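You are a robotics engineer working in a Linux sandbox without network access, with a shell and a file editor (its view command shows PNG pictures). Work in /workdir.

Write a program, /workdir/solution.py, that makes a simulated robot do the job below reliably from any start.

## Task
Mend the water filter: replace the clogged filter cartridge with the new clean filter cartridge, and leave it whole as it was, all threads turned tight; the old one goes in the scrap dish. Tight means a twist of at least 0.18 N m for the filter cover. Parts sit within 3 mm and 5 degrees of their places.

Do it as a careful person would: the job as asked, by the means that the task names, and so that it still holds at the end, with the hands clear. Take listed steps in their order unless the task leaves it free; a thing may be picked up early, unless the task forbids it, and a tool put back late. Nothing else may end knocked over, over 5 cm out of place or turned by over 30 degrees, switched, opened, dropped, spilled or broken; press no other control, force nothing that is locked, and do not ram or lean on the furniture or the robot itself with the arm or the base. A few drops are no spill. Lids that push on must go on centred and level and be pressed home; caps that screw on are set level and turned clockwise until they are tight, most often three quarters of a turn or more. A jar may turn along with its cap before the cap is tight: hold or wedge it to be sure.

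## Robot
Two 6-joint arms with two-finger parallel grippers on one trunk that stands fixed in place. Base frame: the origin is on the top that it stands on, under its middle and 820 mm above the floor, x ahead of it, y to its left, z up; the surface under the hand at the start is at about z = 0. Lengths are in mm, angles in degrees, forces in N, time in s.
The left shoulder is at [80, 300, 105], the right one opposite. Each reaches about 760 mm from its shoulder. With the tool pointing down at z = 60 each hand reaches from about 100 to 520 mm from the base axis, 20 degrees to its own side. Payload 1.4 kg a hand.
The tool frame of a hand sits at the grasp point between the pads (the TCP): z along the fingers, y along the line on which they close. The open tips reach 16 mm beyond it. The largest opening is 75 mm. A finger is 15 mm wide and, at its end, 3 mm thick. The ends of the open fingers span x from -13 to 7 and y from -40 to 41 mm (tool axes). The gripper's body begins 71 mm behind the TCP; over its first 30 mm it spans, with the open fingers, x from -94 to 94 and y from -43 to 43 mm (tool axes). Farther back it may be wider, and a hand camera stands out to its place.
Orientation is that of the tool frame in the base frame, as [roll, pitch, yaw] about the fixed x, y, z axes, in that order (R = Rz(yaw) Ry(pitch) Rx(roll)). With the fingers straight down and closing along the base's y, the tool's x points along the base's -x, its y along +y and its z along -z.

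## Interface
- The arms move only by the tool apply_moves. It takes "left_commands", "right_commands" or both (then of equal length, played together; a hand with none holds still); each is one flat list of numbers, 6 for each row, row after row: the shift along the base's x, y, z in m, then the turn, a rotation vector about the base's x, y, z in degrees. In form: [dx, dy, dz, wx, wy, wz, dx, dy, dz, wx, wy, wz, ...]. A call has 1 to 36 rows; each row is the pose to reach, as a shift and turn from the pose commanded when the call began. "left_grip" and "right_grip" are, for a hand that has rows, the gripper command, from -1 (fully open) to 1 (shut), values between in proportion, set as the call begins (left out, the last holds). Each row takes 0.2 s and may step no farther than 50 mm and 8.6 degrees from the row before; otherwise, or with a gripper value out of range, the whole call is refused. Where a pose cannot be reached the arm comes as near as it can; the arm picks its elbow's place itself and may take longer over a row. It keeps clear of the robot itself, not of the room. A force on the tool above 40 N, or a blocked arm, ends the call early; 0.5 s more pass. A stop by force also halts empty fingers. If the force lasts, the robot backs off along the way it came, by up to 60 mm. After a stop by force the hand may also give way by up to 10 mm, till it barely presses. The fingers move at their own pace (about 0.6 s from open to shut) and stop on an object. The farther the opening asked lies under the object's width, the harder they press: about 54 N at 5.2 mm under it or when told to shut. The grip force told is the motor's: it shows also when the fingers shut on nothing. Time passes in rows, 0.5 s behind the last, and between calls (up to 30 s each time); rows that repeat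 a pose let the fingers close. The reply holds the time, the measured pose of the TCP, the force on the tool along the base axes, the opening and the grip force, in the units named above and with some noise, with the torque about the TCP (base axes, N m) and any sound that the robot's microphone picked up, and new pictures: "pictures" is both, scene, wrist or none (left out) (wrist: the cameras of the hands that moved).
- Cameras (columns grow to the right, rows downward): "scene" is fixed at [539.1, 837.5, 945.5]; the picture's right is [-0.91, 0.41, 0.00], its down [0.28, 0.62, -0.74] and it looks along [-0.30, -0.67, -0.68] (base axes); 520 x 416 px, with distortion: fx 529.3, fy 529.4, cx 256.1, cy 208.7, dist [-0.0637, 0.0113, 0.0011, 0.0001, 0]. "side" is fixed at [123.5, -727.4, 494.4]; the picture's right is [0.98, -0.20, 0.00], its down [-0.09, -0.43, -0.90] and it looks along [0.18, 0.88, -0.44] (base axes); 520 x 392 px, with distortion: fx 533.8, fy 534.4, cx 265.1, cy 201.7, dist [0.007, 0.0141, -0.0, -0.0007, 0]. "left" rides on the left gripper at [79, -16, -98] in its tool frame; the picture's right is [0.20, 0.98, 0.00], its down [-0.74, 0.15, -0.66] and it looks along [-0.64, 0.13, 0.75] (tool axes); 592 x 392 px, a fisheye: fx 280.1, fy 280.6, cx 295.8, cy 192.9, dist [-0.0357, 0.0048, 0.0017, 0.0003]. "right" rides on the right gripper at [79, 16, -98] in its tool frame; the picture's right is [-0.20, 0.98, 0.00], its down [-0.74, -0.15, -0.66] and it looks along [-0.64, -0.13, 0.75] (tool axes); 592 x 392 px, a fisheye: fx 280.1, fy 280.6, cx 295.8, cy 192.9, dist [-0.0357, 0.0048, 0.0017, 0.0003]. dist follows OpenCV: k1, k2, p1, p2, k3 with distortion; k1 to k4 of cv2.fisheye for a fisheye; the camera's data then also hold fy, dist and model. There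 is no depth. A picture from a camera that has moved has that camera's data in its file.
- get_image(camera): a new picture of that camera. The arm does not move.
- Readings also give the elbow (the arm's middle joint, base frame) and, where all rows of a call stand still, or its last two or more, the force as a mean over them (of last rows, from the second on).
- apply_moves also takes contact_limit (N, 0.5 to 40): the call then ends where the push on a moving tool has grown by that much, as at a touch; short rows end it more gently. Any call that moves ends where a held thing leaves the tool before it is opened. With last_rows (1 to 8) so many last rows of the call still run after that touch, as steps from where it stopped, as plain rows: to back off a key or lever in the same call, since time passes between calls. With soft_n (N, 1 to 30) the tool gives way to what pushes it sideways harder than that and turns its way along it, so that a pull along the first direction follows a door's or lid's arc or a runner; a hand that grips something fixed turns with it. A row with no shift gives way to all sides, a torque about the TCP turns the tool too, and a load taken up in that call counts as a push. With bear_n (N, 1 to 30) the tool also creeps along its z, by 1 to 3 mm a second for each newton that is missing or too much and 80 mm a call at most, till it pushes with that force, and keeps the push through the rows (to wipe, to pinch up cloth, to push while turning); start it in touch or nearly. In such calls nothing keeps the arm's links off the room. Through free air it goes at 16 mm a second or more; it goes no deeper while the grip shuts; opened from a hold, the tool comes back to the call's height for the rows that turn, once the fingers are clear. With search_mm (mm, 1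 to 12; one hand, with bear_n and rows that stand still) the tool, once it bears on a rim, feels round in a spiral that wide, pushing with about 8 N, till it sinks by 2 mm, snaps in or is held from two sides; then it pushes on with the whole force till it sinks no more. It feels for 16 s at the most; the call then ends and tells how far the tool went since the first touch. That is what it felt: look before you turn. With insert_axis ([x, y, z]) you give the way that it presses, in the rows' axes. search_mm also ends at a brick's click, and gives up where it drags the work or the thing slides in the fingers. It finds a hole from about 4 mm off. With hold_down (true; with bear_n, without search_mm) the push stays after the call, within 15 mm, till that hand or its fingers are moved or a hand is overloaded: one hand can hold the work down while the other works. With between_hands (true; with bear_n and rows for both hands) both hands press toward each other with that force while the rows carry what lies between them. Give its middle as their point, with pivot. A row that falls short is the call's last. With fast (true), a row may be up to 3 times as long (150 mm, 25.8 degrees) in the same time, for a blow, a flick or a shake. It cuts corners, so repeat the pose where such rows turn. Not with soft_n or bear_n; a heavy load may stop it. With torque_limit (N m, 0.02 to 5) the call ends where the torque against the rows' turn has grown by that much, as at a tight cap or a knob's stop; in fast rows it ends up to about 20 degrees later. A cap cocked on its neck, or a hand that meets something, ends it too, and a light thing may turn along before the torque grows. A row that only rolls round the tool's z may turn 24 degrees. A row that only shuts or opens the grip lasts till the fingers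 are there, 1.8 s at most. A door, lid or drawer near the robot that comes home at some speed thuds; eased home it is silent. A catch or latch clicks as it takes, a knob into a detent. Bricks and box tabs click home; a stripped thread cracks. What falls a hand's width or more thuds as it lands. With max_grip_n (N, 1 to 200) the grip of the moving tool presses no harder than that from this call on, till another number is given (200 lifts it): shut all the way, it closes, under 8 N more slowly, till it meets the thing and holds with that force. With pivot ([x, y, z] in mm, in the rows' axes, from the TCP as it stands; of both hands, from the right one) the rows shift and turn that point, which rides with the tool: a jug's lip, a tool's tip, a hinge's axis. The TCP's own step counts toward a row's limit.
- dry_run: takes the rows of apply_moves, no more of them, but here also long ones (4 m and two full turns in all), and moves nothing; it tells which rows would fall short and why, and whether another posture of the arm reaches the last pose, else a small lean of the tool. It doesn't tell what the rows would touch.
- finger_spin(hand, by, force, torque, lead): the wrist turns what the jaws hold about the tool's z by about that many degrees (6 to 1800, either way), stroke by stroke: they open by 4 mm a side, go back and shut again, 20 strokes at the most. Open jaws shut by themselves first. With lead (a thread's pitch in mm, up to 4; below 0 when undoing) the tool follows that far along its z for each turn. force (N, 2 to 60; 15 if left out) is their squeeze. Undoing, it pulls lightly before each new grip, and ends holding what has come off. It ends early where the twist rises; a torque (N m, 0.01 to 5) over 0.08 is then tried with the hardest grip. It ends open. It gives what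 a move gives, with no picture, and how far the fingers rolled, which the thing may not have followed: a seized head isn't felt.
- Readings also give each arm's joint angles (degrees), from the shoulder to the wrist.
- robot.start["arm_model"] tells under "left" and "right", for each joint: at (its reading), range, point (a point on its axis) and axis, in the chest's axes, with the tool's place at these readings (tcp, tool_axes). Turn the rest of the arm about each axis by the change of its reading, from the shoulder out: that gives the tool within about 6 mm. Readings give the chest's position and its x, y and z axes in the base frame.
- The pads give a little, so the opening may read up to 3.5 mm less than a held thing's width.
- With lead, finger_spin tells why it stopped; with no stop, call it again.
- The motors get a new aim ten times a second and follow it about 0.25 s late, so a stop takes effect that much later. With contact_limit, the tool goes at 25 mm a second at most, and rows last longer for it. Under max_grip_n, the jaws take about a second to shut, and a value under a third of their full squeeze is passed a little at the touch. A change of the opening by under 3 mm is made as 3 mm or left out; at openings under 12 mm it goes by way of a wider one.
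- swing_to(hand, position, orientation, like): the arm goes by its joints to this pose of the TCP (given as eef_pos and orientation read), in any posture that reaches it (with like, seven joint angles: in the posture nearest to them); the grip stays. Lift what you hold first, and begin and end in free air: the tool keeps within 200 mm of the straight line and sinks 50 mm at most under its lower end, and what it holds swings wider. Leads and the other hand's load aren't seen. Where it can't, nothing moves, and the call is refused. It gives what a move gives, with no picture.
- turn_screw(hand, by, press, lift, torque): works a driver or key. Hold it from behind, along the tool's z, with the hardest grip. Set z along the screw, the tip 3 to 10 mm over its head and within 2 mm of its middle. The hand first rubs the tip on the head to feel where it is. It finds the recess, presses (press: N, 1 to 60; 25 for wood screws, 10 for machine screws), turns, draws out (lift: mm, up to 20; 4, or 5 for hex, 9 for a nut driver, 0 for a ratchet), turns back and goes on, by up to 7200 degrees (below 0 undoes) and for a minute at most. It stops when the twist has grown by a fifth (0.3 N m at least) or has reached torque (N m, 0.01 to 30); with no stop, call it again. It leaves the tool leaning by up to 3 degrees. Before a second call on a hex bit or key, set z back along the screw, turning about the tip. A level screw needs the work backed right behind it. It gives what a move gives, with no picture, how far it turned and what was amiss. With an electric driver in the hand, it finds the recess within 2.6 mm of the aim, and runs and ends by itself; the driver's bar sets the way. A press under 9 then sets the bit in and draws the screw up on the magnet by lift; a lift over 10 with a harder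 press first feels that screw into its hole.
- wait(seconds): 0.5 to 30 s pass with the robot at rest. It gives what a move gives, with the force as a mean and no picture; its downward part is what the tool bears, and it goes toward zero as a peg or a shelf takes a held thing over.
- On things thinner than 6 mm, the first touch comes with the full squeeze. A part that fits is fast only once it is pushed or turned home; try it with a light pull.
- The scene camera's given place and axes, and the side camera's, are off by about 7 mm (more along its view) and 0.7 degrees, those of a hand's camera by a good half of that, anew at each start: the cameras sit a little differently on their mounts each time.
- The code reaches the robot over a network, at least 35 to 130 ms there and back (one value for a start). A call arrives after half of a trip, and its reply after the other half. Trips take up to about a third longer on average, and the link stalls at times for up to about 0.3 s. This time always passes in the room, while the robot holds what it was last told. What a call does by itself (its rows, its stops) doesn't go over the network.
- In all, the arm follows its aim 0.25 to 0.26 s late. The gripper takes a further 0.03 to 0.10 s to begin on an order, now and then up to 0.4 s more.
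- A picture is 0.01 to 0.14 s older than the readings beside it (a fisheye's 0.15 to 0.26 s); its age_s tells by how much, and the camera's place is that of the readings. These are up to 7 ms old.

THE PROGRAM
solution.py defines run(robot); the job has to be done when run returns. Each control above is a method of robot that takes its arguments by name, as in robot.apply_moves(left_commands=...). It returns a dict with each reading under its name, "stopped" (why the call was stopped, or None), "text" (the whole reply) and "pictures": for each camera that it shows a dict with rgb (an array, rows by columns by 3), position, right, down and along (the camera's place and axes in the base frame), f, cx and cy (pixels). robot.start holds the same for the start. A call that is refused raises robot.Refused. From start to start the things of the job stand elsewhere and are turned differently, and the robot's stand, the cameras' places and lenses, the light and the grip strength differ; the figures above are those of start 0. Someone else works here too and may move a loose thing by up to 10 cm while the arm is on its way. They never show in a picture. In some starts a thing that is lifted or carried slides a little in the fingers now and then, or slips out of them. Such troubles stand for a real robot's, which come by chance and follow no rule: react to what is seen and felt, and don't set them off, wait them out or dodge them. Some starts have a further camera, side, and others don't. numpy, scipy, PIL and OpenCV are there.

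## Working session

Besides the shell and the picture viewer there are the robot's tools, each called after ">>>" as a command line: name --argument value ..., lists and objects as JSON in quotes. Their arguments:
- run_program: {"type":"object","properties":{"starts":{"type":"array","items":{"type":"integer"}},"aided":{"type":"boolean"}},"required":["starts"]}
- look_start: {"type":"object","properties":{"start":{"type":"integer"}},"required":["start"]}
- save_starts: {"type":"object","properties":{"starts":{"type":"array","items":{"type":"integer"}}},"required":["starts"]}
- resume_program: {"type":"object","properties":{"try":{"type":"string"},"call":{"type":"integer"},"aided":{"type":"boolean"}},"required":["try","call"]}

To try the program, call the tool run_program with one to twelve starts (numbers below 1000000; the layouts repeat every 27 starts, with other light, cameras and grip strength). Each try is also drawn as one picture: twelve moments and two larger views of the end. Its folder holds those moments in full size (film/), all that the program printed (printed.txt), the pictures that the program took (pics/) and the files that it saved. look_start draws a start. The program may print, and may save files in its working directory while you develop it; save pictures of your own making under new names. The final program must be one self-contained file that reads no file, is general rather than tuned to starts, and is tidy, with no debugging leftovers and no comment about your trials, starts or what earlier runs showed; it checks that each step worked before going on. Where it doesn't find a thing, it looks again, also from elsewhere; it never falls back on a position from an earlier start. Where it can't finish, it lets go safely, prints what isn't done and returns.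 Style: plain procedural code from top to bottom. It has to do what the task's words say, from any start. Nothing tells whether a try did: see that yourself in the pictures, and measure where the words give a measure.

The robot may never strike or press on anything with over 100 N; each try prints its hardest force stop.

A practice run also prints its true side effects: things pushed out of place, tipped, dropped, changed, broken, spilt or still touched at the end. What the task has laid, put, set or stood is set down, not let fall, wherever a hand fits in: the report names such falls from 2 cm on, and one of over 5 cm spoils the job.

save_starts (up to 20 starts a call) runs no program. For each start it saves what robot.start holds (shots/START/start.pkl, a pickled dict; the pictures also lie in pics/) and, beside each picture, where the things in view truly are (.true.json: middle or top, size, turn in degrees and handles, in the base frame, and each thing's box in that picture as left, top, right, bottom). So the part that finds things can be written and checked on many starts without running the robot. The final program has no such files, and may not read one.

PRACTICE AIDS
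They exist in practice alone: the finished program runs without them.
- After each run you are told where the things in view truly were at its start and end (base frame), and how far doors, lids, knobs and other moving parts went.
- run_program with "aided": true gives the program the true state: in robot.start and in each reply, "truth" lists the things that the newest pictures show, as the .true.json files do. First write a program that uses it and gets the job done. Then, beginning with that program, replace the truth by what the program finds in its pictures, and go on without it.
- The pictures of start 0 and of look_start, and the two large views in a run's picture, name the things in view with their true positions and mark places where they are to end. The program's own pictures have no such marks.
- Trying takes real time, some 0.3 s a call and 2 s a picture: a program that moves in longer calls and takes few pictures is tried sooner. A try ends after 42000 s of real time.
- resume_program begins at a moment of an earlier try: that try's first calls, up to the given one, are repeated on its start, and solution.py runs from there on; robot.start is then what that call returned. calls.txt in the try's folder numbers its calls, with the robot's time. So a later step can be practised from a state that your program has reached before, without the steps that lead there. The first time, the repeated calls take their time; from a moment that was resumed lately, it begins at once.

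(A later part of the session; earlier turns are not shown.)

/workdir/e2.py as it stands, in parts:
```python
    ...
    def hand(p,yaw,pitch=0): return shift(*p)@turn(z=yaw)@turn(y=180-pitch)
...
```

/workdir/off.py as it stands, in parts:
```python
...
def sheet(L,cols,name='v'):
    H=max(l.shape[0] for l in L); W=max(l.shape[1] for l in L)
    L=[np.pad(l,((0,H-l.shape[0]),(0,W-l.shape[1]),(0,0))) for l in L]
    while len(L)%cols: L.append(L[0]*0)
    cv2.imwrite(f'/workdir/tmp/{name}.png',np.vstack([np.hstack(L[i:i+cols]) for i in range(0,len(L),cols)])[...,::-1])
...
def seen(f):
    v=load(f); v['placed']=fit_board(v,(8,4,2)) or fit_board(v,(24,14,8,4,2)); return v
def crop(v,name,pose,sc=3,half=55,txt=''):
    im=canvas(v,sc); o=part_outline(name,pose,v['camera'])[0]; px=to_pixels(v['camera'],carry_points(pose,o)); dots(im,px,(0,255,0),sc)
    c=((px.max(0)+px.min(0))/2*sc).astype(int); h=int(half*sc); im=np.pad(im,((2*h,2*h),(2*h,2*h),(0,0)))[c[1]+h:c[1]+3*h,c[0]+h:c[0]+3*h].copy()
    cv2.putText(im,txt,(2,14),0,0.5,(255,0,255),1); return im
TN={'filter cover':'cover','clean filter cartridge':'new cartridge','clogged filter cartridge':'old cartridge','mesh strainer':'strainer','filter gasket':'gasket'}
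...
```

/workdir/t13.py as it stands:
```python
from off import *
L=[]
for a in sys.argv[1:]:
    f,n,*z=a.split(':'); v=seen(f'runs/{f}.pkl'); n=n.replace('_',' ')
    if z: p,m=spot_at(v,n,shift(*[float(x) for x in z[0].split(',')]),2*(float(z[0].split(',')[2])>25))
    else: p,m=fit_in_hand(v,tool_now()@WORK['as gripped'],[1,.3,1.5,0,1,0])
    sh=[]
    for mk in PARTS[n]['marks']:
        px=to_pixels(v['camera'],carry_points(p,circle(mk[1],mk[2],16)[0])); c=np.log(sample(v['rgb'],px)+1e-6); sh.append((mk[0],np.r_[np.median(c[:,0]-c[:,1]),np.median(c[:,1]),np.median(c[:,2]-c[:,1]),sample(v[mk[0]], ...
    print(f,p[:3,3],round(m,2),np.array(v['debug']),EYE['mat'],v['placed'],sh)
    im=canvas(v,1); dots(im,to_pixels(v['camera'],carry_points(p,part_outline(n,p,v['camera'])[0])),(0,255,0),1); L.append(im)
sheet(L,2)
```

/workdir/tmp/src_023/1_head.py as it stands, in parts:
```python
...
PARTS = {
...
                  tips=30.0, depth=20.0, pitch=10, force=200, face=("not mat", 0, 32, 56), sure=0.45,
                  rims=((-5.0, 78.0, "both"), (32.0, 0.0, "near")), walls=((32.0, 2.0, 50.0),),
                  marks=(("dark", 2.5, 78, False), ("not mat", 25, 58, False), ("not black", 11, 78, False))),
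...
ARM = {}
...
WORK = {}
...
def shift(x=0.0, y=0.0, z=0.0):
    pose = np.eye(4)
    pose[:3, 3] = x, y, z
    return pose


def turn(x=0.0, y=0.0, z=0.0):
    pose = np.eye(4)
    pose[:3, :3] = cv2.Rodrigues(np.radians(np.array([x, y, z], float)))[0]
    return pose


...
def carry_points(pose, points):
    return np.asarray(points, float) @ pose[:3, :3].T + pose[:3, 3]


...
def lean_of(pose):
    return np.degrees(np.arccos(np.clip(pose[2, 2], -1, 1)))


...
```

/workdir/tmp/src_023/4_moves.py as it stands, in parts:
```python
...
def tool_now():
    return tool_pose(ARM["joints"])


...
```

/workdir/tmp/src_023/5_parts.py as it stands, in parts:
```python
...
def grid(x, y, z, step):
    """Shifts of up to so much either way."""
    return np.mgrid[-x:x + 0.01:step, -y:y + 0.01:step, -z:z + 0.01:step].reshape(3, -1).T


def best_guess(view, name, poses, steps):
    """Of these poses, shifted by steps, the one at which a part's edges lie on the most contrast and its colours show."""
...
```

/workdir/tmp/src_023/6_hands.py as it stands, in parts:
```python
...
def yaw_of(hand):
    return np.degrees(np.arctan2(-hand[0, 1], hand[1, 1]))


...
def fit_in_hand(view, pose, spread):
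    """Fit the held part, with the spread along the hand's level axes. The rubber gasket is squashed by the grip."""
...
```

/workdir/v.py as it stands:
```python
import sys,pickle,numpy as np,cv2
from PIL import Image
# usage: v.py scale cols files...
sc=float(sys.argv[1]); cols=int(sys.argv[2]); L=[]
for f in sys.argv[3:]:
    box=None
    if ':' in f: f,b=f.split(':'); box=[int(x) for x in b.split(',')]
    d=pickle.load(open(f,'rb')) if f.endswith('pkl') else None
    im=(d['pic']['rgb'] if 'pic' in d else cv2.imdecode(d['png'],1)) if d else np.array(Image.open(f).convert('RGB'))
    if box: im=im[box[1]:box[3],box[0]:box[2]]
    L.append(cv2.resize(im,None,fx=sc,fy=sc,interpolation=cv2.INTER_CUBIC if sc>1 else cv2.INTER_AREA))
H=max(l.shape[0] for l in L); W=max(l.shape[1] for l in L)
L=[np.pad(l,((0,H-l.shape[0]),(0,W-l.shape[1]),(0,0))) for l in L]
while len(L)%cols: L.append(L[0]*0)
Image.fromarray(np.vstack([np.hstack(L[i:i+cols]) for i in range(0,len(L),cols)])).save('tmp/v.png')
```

View /workdir/tmp/v.png

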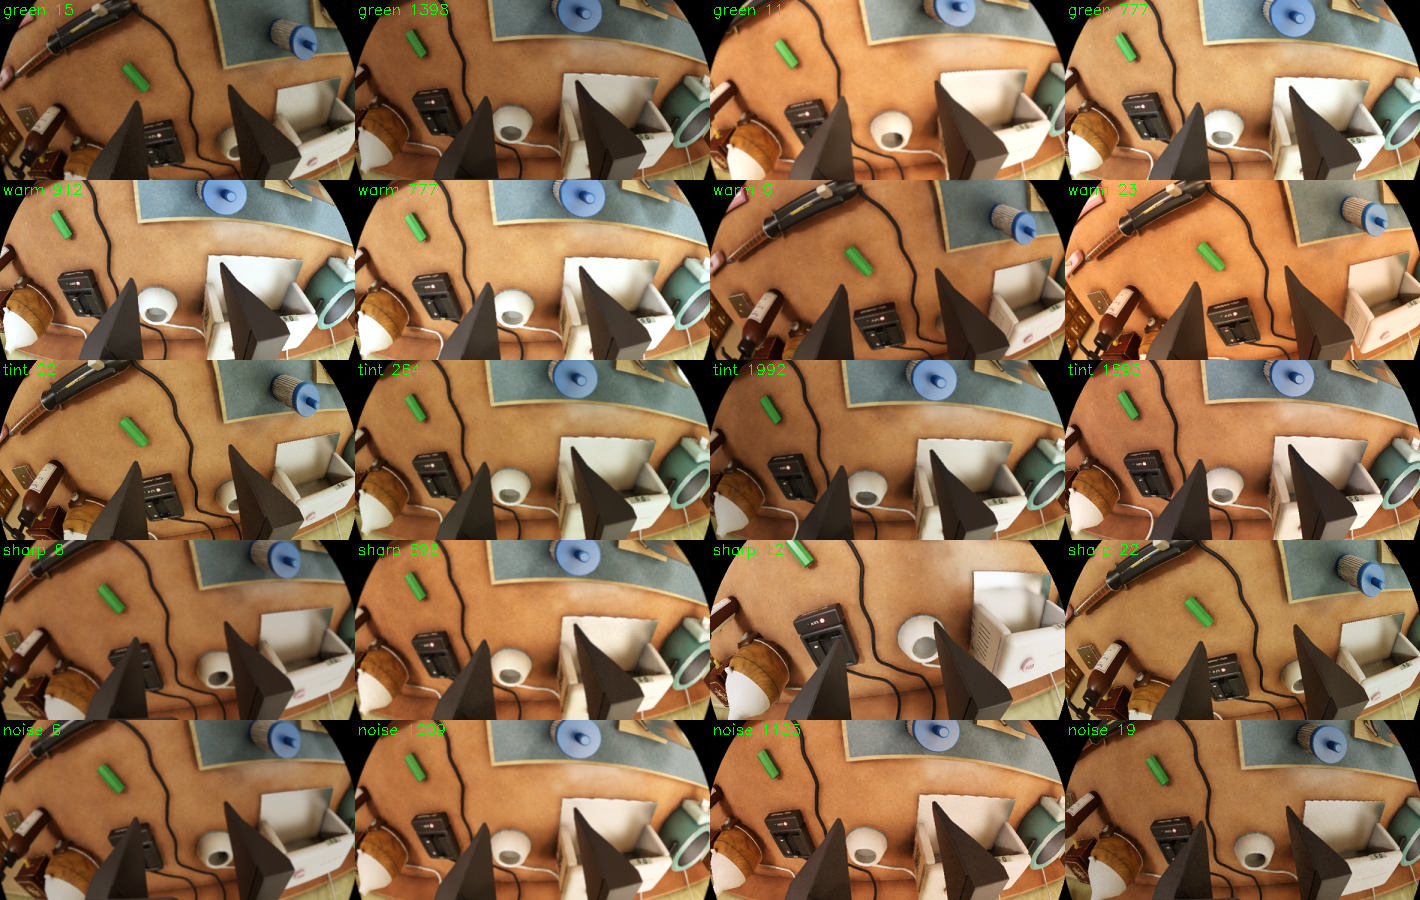

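```bash
cd /workdir && grep -v "  follow\|   trim" runs/023_start17/log.txt | grep -A14 -B12 "not in cover" | sed 's/clean.*cover:/cover:/; s/clogged.*housing/housing/; s/scrap.*//' | cut -c1-170;  grep -A3 -B6 "not in cover" runs/023_start17/log.txt | grep follow | cut -c1-200; grep -B3 "NOTE seeking strainer" runs/023_start9/log.txt | grep view | cut -c1-80; grep "\] cover \[" runs/023_start11/log.txt | cut -c1-90 | tail -5
```

```text
[638 c432] view 73 by check_hold tool [ -0.8  -0.5 117.3] gap 62.7 cover:[306, -93, 109]t11 housing:[307, -95, 38]t0 
[638 c432] hold cover [ 5.9  -0.26 47.4 ] -0.17 [12.29 -0.3  38.96] -0.17 12.8
[638 c432] miss [-0.3   1.69  1.67] 0.8664658018157647
[650 c441] view 74 by check_hold tool [ -1.   -0.5 117.9] gap 62.7 cover:[306, -93, 109]t11 housing:[307, -95, 38]t0 
[650 c441] hold cover [ 5.4  -0.3  47.18] -0.16 [11.11 -0.23 39.22] -0.18 13.0
[650 c441] miss [-0.64  1.36  1.69] 0.7525181472098569
[656 c446] view 75 by check_hold tool [ -0.9  -0.6 117.2] gap 62.7 cover:[307, -95, 109]t11 housing:[307, -95, 38]t0 
[656 c446] hold cover [ 5.65 -0.29 47.13] -0.19 [12.05 -0.62 39.04] -0.19 13.2
[656 c446] miss [ 0.86 -0.19  1.49] 1.0211635836849737
[660 c448] sunk to [ 3.3   4.68 65.72] [-1.9, -1.4, 8.3]
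[660 c449] view 76 by check_hold tool [  1.6   3.3 112.6] gap 62.6 cover:[310, -91, 105]t5 housing:[307, -95, 38]t0 
[660 c449] hold cover [ 5.29 -0.16 46.48] 0.07 [ 7.93 -0.58 44.75] 0.04 0.3
[660 c449] NOTE not in cover [ 5.51  5.86 67.05]
[663 c451] miss [ 2.55  3.21 -0.41] 2.7631099269375654
[666 c454] view 77 by check_hold tool [ -3.   -2.  112.2] gap 62.6 cover:[304, -96, 103]t1 housing:[307, -95, 38]t0 
[666 c454] hold cover [ 5.49 -0.14 46.38] 0.06 [ 6.91 -0.42 45.36] -0.05 0.1
[666 c454] miss [-3.61 -1.67 -4.2 ] 1.1195067676542363
[678 c463] view 78 by check_hold tool [ -0.6  -0.4 114.4] gap 62.6 cover:[307, -95, 106]t2 housing:[307, -95, 38]t0 
[678 c463] hold cover [ 5.61 -0.11 46.35] 0.04 [ 5.59 -0.15 46.15] 0.06 0.3
[678 c463] miss [ 0.12 -0.94 -1.48] 0.5242462755693116
[684 c468] view 79 by check_hold tool [ -0.6  -0.8 114.1] gap 62.6 cover:[307, -95, 106]t2 housing:[307, -95, 38]t0 
[684 c468] hold cover [ 5.62 -0.14 46.39] 0.03 [ 5.68 -0.23 46.08] 0.05 0.4
[684 c468] miss [ 0.15 -0.98 -1.52] 0.528201010208623
[690 c473] view 80 by check_hold tool [ -0.8  -0.8 114.1] gap 62.6 cover:[307, -95, 106]t2 housing:[307, -95, 38]t0 
[690 c473] hold cover [ 5.68 -0.12 46.34] 0.02 [ 6.36 -0.37 45.61] -0.06 0.3
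[690 c473] miss [ 0.05 -0.98 -1.52] 0.5269865483328994
[702 c482] view 81 by check_hold tool [ -0.3  -0.1 114. ] gap 62.6 cover:[307, -94, 106]t2 housing:[307, -95, 38]t0 
[660 c448]   follow 8 PRESS d [0. 3. 0. 0. 0. 0.] e [ 0.05 -1.83 -0.44 -0.55 -0.41 -0.04] mm [ 2.3  3.8 11.7] lag [0.45 1.26 0.99 0.91 0.82 0.64]
[663 c451]   follow 5 PRESS d [-0. -0. -1.  1. -0. -0.] e [ 0.03  0.    0.31  0.29 -0.    0.04] mm [-2.1 -1.5 -1.5] lag [0.45 1.26 0.99 0.91 0.82 0.64]
[666 c453]   follow 5 free d [-0.  2. -3.  3. -1. -0.] e [ 0.03  0.21  0.58  0.09 -0.14  0.02] mm [-2.6 -1.3 -3.6] lag [0.45 1.24 1.06 0.9  0.8  0.64]
[460 c284] view 47 by find_part tool [-49.  130.2  49.3] gap 55.8 clean:[290, -8
[464 c287] view 48 by look_from tool [-46.5 129.4 171. ] gap 55.8 clean:[290, -8
[718 c455] cover [ 0.31  0.04 54.  ] [0.19 0.32 5.18] 0.2
[740 c464] cover [ 0.3  -0.06 53.  ] [ 0.28  0.34 25.53] 0.22
[763 c473] cover [ 0.34  0.09 51.74] [  0.18   0.4  -13.55] 0.31
[786 c482] cover [ 0.27  0.17 50.43] [0.34 0.44 7.51] 0.25
[806 c495] cover [ 0.39 -0.21 48.4 ] [  0.12   0.16 -15.88] 0.24
```

```bash
cd /workdir && grep -v "  follow\|   trim" runs/023_start17/log.txt | grep -B12 "view 73" | sed 's/clean.*cover:/cover:/; s/clogged.*housing/housing/; s/scrap.*//' | cut -c1-150; cat > t12.py <<'EOF'
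from off import *
L=[]
for f in sys.argv[1:]:
    v=seen(f'runs/{f}.pkl'); n=WORK['held']; hand=tool_now(); depth=PARTS[n]['depth']
    swung = [hand @ turn(y=by) @ WORK["as gripped"] for by in range(-12, 13, 3)]
    steps = carry_points(turn(z=yaw_of(hand)) @ shift(z=-0.15 * depth), grid(min(6, depth), 0, depth / 2, 0.8))
    a=fit_in_hand(v, hand@WORK['as gripped'], [1, 0.3, 1.5, 0, 1, 0]); da=v['debug']; b=fit_in_hand(v, best_guess(v, n, swung, steps), [1.5, 0.3, 2, 0, 2, 0])
    print(f,n,ARM['gap'],[ (x['yaw'],x['tilt']) for x in v['truth'] if TN.get(x['name'])==n],np.array([lean_of(a[0]),lean_of(b[0]),*da,*v['debug']]))
    sc,h=(4,42) if n=='gasket' else (1.5,112)
    L+=[crop(v,n,a[0],sc,h,f),crop(v,n,b[0],sc,h,'wide')]
sheet(L,4)
EOF
python3 t12.py 023_start17/w071 023_start17/w072 023_start17/w074 023_start17/w079; cp tmp/v.png tmp/a.png; python3 t13.py 023_start9/w047:strainer:-48,132,12
```

```text
[609 c409] view 68 by find_part tool [ -30.2 -105.   113.2] gap 75.0 cover:[272, -197, 51]t0 housing:[307, -95, 38]t0
[609 c409] spot cover -> [ -27.8 -104.7   12. ]r[ -0.   0. -24.]
[619 c416] view 69 by note_grip tool [ -28.8 -104.1   59.8] gap 62.9 cover:[272, -197, 51]t0 housing:[307, -95, 38]t0
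[619 c416] gripped cover 62.9 [ 7.07 -0.34 47.31] 0.08
[622 c419] view 70 by check_hold tool [ -29.7 -106.5  166. ] gap 62.9 cover:[271, -198, 158]t1 housing:[307, -95, 38]t0 
[622 c419] hold cover [ 7.31 -0.17 46.36] 0.25 [ 7.31 -0.17 46.32] 0.24 0.0
[626 c422] view 71 by check_hold tool [ -1.8  -2.  163.8] gap 62.9 cover:[306, -97, 155]t1 housing:[307, -95, 38]t0 
[626 c422] hold cover [ 7.24 -0.19 46.39] 0.28 [ 7.25 -0.19 46.37] 0.29 0.0
[626 c422] miss [-1.06 -3.55 47.77] 2.2388438097117316
[629 c425] view 72 by check_hold tool [ -3.6  -2.  118.7] gap 62.7 cover:[304, -96, 110]t10 housing:[307, -95, 38]t0 
[629 c425] hold cover [ 6.28 -0.16 47.54] -0.26 [ 9.52 -0.07 39.09] -0.15 13.5
[629 c425] miss [-2.76 -1.66  2.58] 0.346776433571054
[638 c432] view 73 by check_hold tool [ -0.8  -0.5 117.3] gap 62.7 cover:[306, -93, 109]t11 housing:[307, -95, 38]t0 
023_start17/w071 cover 62.9 [(88.0, 1)] [0.94 0.92 0.73 0.98 0.74 0.98]
023_start17/w072 cover 62.7 [(92.0, 10)] [ 3.04 10.48  0.19  0.65  0.3   0.98]
023_start17/w074 cover 62.7 [(92.0, 11)] [5.06 7.96 0.29 0.68 0.27 0.98]
023_start17/w079 cover 62.6 [(92.0, 2)] [1.37 1.71 0.48 0.97 0.5  0.96]
023_start9/w047 [-40.58 124.04  12.  ] -1.24 [0.04 0.25] [141.84 158.   154.51] True [('white', array([-0.03, -0.18,  0.03,  0.  ,  1.  ])), ('not red', array([-0.05, -0.3 ,  0.04,  1.  ,  1.  ]))]
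```

View /workdir/tmp/a.png

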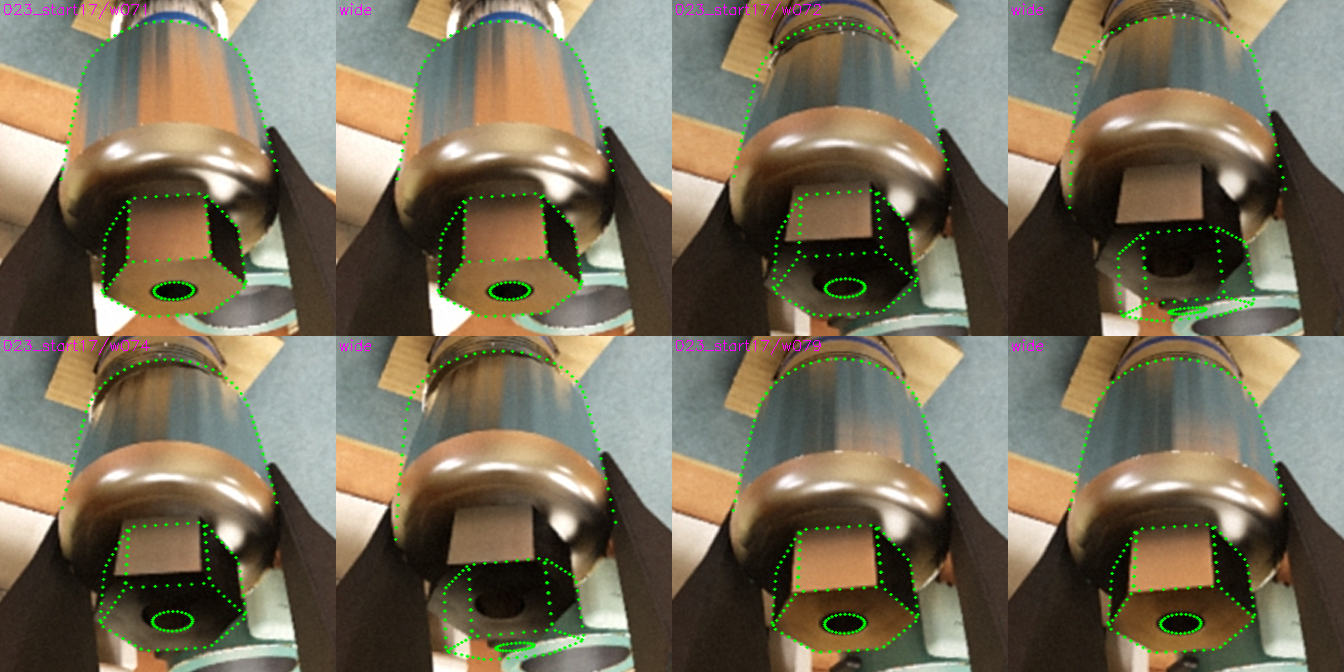

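```bash
cd /workdir && grep -E "\] view|MOVED|spot strainer" runs/023_start9/log.txt | sed -n '30,62p' | sed 's/gap.*mesh strainer/strainer/; s/gasket:.*//; s/cover:.*//' | cut -c1-130 | awk 'NR%2==1 || /spot|MOVED/'; python3 v.py 1 2 runs/023_start9/w047.pkl runs/023_start9/w048.pkl
```

```text
[315 c174] spot strainer -> [ 0.5 -0.7 90.4]r[-0.  0. -0.]
[327 c185] view 28 by check_hold tool [ -2.   -3.3 138.9] strainer:[290, -82, 125]t0 
[335 c191] view 30 by check_hold tool [-46.5 130.2  52.1] strainer:[261, 54, 38]t1 
[346 c200] spot strainer -> [-46.7 134.3  12. ]r[-0.  0. -0.]
[346 c200] MOVED strainer mat [-46.74 134.29  12.  ]
[359 c209] view 32 by find_part tool [ -4.6  -2.2 130.1] strainer:[260, 56, 17]t0 
[374 c221] view 34 by check_hold tool [ -4.8  -6.5 157.4] strainer:[260, 56, 17]t0 
[384 c227] view 36 by check_hold tool [-43.5 263.9 158.8] strainer:[260, 56, 17]t0 
[399 c239] view 38 by find_part tool [-42.8 264.5 112.1] strainer:[260, 56, 17]t0 
[399 c239] MOVED old cartridge dish [-43.52 271.11  16.  ]
[414 c248] view 39 by find_part tool [  49.  -108.6  109.6] strainer:[260, 56, 17]t0 
[424 c256] view 41 by check_hold tool [  48.  -110.4  163. ] strainer:[260, 56, 17]t0 
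[431 c262] view 43 by check_hold tool [ -1.7  -2.  122.7] strainer:[260, 56, 17]t0 
[439 c268] view 45 by check_hold tool [  0.5  -0.3 108.5] strainer:[260, 56, 17]t0 
[447 c275] MOVED new cartridge filter [-1.19 -1.1  30.79]
[460 c284] spot strainer -> None
[464 c287] spot strainer -> None
[469 c290] spot strainer -> [ -3.7 103.4  12. ]r[ 0. -0. -0.]
[480 c297] spot strainer -> [ -3.8 103.5  12. ]r[-0.  0. -0.]
```

View /workdir/tmp/v.png

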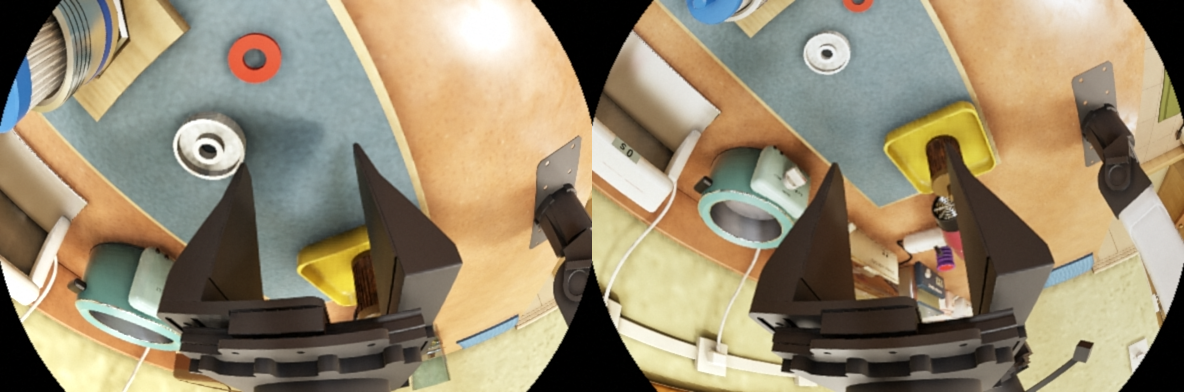

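```bash
cd /workdir && ls && wc -l src/*.py dev.py && cat src/1_head.py src/2_arm.py
```

```text
__pycache__
an1.py
an2.py
an3.py
an4.py
an5.py
an6.py
build.sh
cal.py
dev.py
e1.py
e2.py
e3.py
e4.py
e5.py
e6.py
e7.py
kin.py
lg.sh
lib0.py
mont.py
off.py
pics
plot.py
runs
shots
sm.sh
solution.py
src
start0
t1.py
t10.py
t11.py
t12.py
t13.py
t14.py
t15.py
t16.py
t17.py
t2.py
t3.py
t4.py
t5.py
t6.py
t7.py
t8.py
t9.py
tmp
v.py
vis0.py
  124 src/1_head.py
  120 src/2_arm.py
  224 src/3_eye.py
   89 src/4_moves.py
  144 src/5_parts.py
  357 src/6_hands.py
  164 src/7_job.py
   52 dev.py
 1274 total
"""Replace the cartridge of the water filter with the right hand.

The cover is unscrewed and stood aside, the gasket and the strainer are taken off the old cartridge, the cartridges are
swapped, and everything goes back in the reverse order. All places come from the hand's camera.

Lengths are in mm and angles in degrees. Poses are 4 x 4 matrices. Unless said otherwise they are given in the board's
frame: origin on the table under the filter's axis, z up, y along the board towards the end that carries the dish.
"""
import cv2
import numpy as np
from numpy.linalg import inv, norm
from scipy.ndimage import gaussian_filter1d, map_coordinates
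from scipy.spatial.transform import Rotation

# The work board: mat (x from, x to, y from, y to), socket block (half x, half y, top) and pegs (x, y, radius, top).
MAT = (-99.2, 88.8, -197.9, 340.7)
MAT_Z, MAT_MIDDLE = 12.0, (-5.0, 70.0)
BLOCK = (39.3, 43.3, 22.7)
PEGS = ((-25.1, -163.8, 15.0, 29.0), (-77.3, -93.5, 9.0, 29.0))
DISH_HALF, DISH_FLOOR, DISH_TOP = 55.0, 16.0, 32.0

# The filter: its housing, the top of the stub of a cartridge in it, the shut cover's height, and the thread.
HOUSING_RADIUS, HOUSING_TOP, STUB_TOP = 29.0, 64.0, 106.0
SHUT_Z, THREAD_PITCH = 49.0, 3.0

# One stroke of the wrist on the cover, and the twist in N m that is surely over 0.18 despite the joints' friction.
STROKE, TIGHT_TWIST = 160.0, 0.5

# The parts, each with its origin in the middle of its underside.
#   radius, length: its round body; neck, height: the radius and the top of what stands out above that
#   seat, entry: its height on the filter's axis, and that of what it must slip over or into on its way there
#   aside: where on the mat it is stood by choice
#   tips, depth, pitch, force: the fingertips' height on it, the length that they grip, their lean and their squeeze
#   face: the ring by which it is sought (colour, inner radius, outer radius, height)
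#   rims: round edges (radius, below 0 for a hole's; height; which half shows); walls: (radius, from, to)
#   marks: circles of a known colour (colour, radius, height, whether on a wall); sure: the share of edges that must show
CARTRIDGE = dict(radius=21.0, length=60.0, neck=4.5, height=76.0, seat=30.0, entry=HOUSING_TOP, aside=(45, -110),
                 tips=41.0, depth=19.0, force=30, sure=0.45, walls=((4.5, 61.0, 75.0), (20.5, 2.0, 50.0)),
                 rims=((20.7, 59.7, "both"), (20.7, 52.5, "near"), (4.3, 76.0, "far"), (20.8, 0.0, "near")))
PARTS = {
    "cover": dict(radius=32.0, length=60.0, neck=18.5, height=78.0, seat=58.0, entry=HOUSING_TOP, aside=(-35, -105),
                  tips=30.0, depth=20.0, pitch=10, force=200, face=("not mat", 0, 32, 56), sure=0.45,
                  rims=((-5.0, 78.0, "both"), (32.0, 0.0, "near")), walls=((32.0, 2.0, 50.0),),
                  marks=(("dark", 2.5, 78, False), ("not mat", 25, 58, False), ("not black", 11, 78, False))),
    "gasket": dict(radius=12.5, length=5.0, neck=0.0, height=5.0, seat=99.0, entry=STUB_TOP, aside=(-58, 78),
                   tips=0.5, depth=4.0, pitch=5, force=6, face=("red", 6.5, 12.5, 5), sure=0.55,
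                   rims=((12.5, 5.0, "far"), (12.5, 0.0, "near"), (-5.5, 5.0, "near")), walls=(),
                   marks=(("red", 9, 5, False),)),
    "strainer": dict(radius=21.0, length=9.0, neck=0.0, height=9.0, seat=90.0, entry=STUB_TOP, aside=(-50, 135),
                     tips=2.5, depth=6.0, pitch=5, force=15, face=("white", 17, 21, 7), sure=0.75,
                     rims=((21.2, 9.0, "far"), (21.2, 0.0, "near"), (-19.0, 9.0, "near"), (-5.3, 9.0, "near")), walls=(),
                     marks=(("white", 20, 9, False), ("not red", 10, 12, False))),
    "old cartridge": dict(CARTRIDGE, pitch=35, face=("brown", 0, 17, 25),
                          marks=(("tan", 13, 60, False), ("tan", 21, 56, True), ("brown", 21, 44, True))),
    "new cartridge": dict(CARTRIDGE, pitch=5, face=("blue", 0, 21, 60),
                          marks=(("blue", 13, 60, False), ("blue", 21, 56, True), ("not blue", 21, 44, True))),
}

# The gripper: how far the fingertips lie beyond the TCP, the widest opening, the room it should have, and its fingers.
TIP, FULL_GAP, ROOM = 16.0, 75.0, 10.0
JOINTS = [0, 1, 3, 4, 5, 6]
FINGERS = (((7, -20, -43), (7, -14.7, -31), (7, -6, -2), (7, -2.7, 14.5), (7, 0, 15), (-4.5, 0, 15), (-20, 0, -3),
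            (-34.7, 0, -22), (-44, 0, -37), (-55, -10, -71), (7, -30, -71)),
           ((7, 30, -71), (-50, 10, -71), (-37, 0, -40), (-26.4, 0, -25.3), (-16.3, 0, -3.4), (-3.2, 0, 13.7),
            (7, 0, 14.5), (7, 2.5, 14.7), (7, 5.8, -2.9), (7, 11, -20), (7, 20, -43)))

# Turns of the hand away from its easiest direction, in the order of choice, and places to look over the board from.
YAW_CHOICES = np.array(sorted(range(96, -97, -12), key=abs))
STATIONS = ((-10, -100), (-10, 110), (-70, 200), (60, 20), (-90, -40))

ARM = {}
EYE = {}
WORK = {}


class Trouble(Exception):
    """A step did not work and could not be put right."""


class Slipped(Exception):
    """The held part has left the fingers."""


# ---------------------------------------------------------------- poses

def shift(x=0.0, y=0.0, z=0.0):
    pose = np.eye(4)
    pose[:3, 3] = x, y, z
    return pose


def turn(x=0.0, y=0.0, z=0.0):
    pose = np.eye(4)
    pose[:3, :3] = cv2.Rodrigues(np.radians(np.array([x, y, z], float)))[0]
    return pose


def twist(six):
    return shift(*six[:3]) @ turn(*six[3:6])


def rotation_vector(matrix):
    return Rotation.from_matrix(matrix[:3, :3]).as_rotvec(degrees=True)


def carry_points(pose, points):
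    return np.asarray(points, float) @ pose[:3, :3].T + pose[:3, 3]


def blend(first, last, share):
    """The pose that lies this share of the way from first to last."""
    pose = turn(*share * rotation_vector(last[:3, :3] @ first[:3, :3].T)) @ first
    pose[:3, 3] = first[:3, 3] + share * (last[:3, 3] - first[:3, 3])
    return pose


def lean_of(pose):
    return np.degrees(np.arccos(np.clip(pose[2, 2], -1, 1)))


def wrap(angle, period=360.0):
    return (angle + period / 2) % period - period / 2


# ---------------------------------------------------------------- the arm, in its own readings

def set_up_arm(robot):
    model = robot.start["arm_model"]["right"]
    chest = np.array(robot.start["chest position"])
    axes = np.array(model["axis"])[JOINTS]
    left, _, right = np.linalg.svd(np.array(model["tool_axes"]).T)
    tool = shift(*(np.array(model["tcp"]) + chest))
    tool[:3, :3] = left @ right
    ARM.clear()
    ARM.update(at=np.array(model["at"])[JOINTS], range=np.array(model["range"])[JOINTS], tool=tool,
               axes=axes / norm(axes, axis=1)[:, None], points=np.array(model["point"])[JOINTS] + chest,
               lag=np.array([0.4, 1.2, 0.95, 0.8, 0.8, 0.65]), lead=np.zeros(3))
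    ARM["range"][2, 0] = max(ARM["range"][2, 0], 35.0)
    take_readings(robot.start)
    ARM["command"] = ARM["joints"].copy()


def forward(joints, slopes=False):
    """The tool's pose in the base frame, and if asked its change for each degree of each joint."""
    pose, axes, points = np.eye(4), [], []
    for axis, point, angle in zip(ARM["axes"], ARM["points"], joints - ARM["at"]):
        axes.append(pose[:3, :3] @ axis)
        points.append(pose[:3, :3] @ point + pose[:3, 3])
        link = turn(*axis * angle)
        link[:3, 3] = point - link[:3, :3] @ point
        pose = pose @ link
    pose = pose @ ARM["tool"]
    if not slopes:
        return pose
    return pose, np.vstack([np.radians(np.cross(axes, pose[:3, 3] - np.array(points))).T, np.array(axes).T])


def inverse(pose, joints):
    """The joint angles near the given ones that bring the tool to a pose of the base frame, or None."""
    joints = np.array(joints, float)
    for _ in range(40):
        now, slopes = forward(joints, True)
        error = np.r_[pose[:3, 3] - now[:3, 3], rotation_vector(pose[:3, :3] @ now[:3, :3].T)]
        if norm(error) < 0.005:
            return joints
        step = np.linalg.solve(slopes.T @ slopes + 1e-4 * np.eye(6), slopes.T @ error)
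        joints += step * min(1.0, 20.0 / np.abs(step).max())
    return None


def take_readings(reply):
    pose = shift(*reply["right_eef_pos"])
    pose[:3, :3] = Rotation.from_euler("xyz", reply["right_orientation"], degrees=True).as_matrix()
    read = np.array(reply["right_joint angles"])[JOINTS]
    solved = inverse(pose, read)
    ARM.update(reply=reply, pose=pose, joints=read if solved is None else solved, gap=reply["right_finger_gap"])


def send(robot, commands, **options):
    """Play joint commands as rows. Tells whether all of them ran."""
    steps = [ARM["command"]]
    for command in commands:
        last = steps[-1]
        first, second = forward(last), forward(command)
        spin = rotation_vector(inv(first) @ second)
        count = int(max(norm(second[:3, 3] - first[:3, 3]) / 45, norm(spin) / 8)) + 1
        steps += [last + (command - last) * (k + 1) / count for k in range(count)]
    steps = steps[1:]
    while steps:
        origin, rows = forward(ARM["command"]), []
        for command in steps[:36]:
            pose = forward(command)
            spin = rotation_vector(pose[:3, :3] @ origin[:3, :3].T)
            if norm(spin) > 170:
                break
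            rows.append(np.r_[(pose[:3, 3] - origin[:3, 3]) / 1000, spin])
        reply = robot.apply_moves(right_commands=np.ravel(rows).tolist(), **options)
        take_readings(reply)
        ARM["command"], steps = np.array(steps[len(rows) - 1]), steps[len(rows):]
        if reply["stopped"] or "out of reach" in reply["text"]:
            ARM["command"] = ARM["joints"].copy()
            return False
    return True


def pause(robot):
    take_readings(robot.wait(seconds=0.5))


def follow(robot, path, free=True, **options):
    """Run the joints through a path, each led by as much as its friction holds it back. In free air, learn that lag."""
    track = np.vstack([ARM["joints"], path])
    travel = np.diff(track, axis=0)
    side = np.clip((travel + np.vstack([travel[1:], travel[-1:]])) / 0.1, -1, 1)
    last_way = track[-1] - track[-4]
    side[-2:] = np.clip(last_way / 0.1, -1, 1)
    shoulder_load = [min(-forward(joints, True)[1][2, 1], 7.7) / 6 for joints in path]
    side[:, 1] *= shoulder_load
    done = send(robot, path + side * ARM["lag"], **options)
    lost = "left the tool" in ARM["reply"]["text"]
    pause(robot)
    if WORK["held"] and (lost or ARM["gap"] < 2 * PARTS[WORK["held"]]["radius"] - 8):
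        raise Slipped
    if done and free:
        ARM["lag"] += 0.12 * (np.abs(last_way) > 0.3) * side[-1] * np.clip(track[-1] - ARM["joints"], -0.6, 0.6)
    return done


def eased(count):
    """Shares of a way for so many rows, with a gentle beginning and end."""
    share = np.arange(1, count + 1) / count
    return share - 0.6 * np.sin(2 * np.pi * share) / (2 * np.pi)


def set_gap(robot, gap, force=200):
    """Move the fingers, with the joints slack in the middle of their friction, and wait till they stand."""
    send(robot, [ARM["joints"]] * 3, right_grip=float(np.clip(1 - 2 * gap / FULL_GAP, -1, 1)), max_grip_n=force)
    for _ in range(8):
        before = ARM["gap"]
        pause(robot)
        if abs(ARM["gap"] - before) < 0.3:
            break
```

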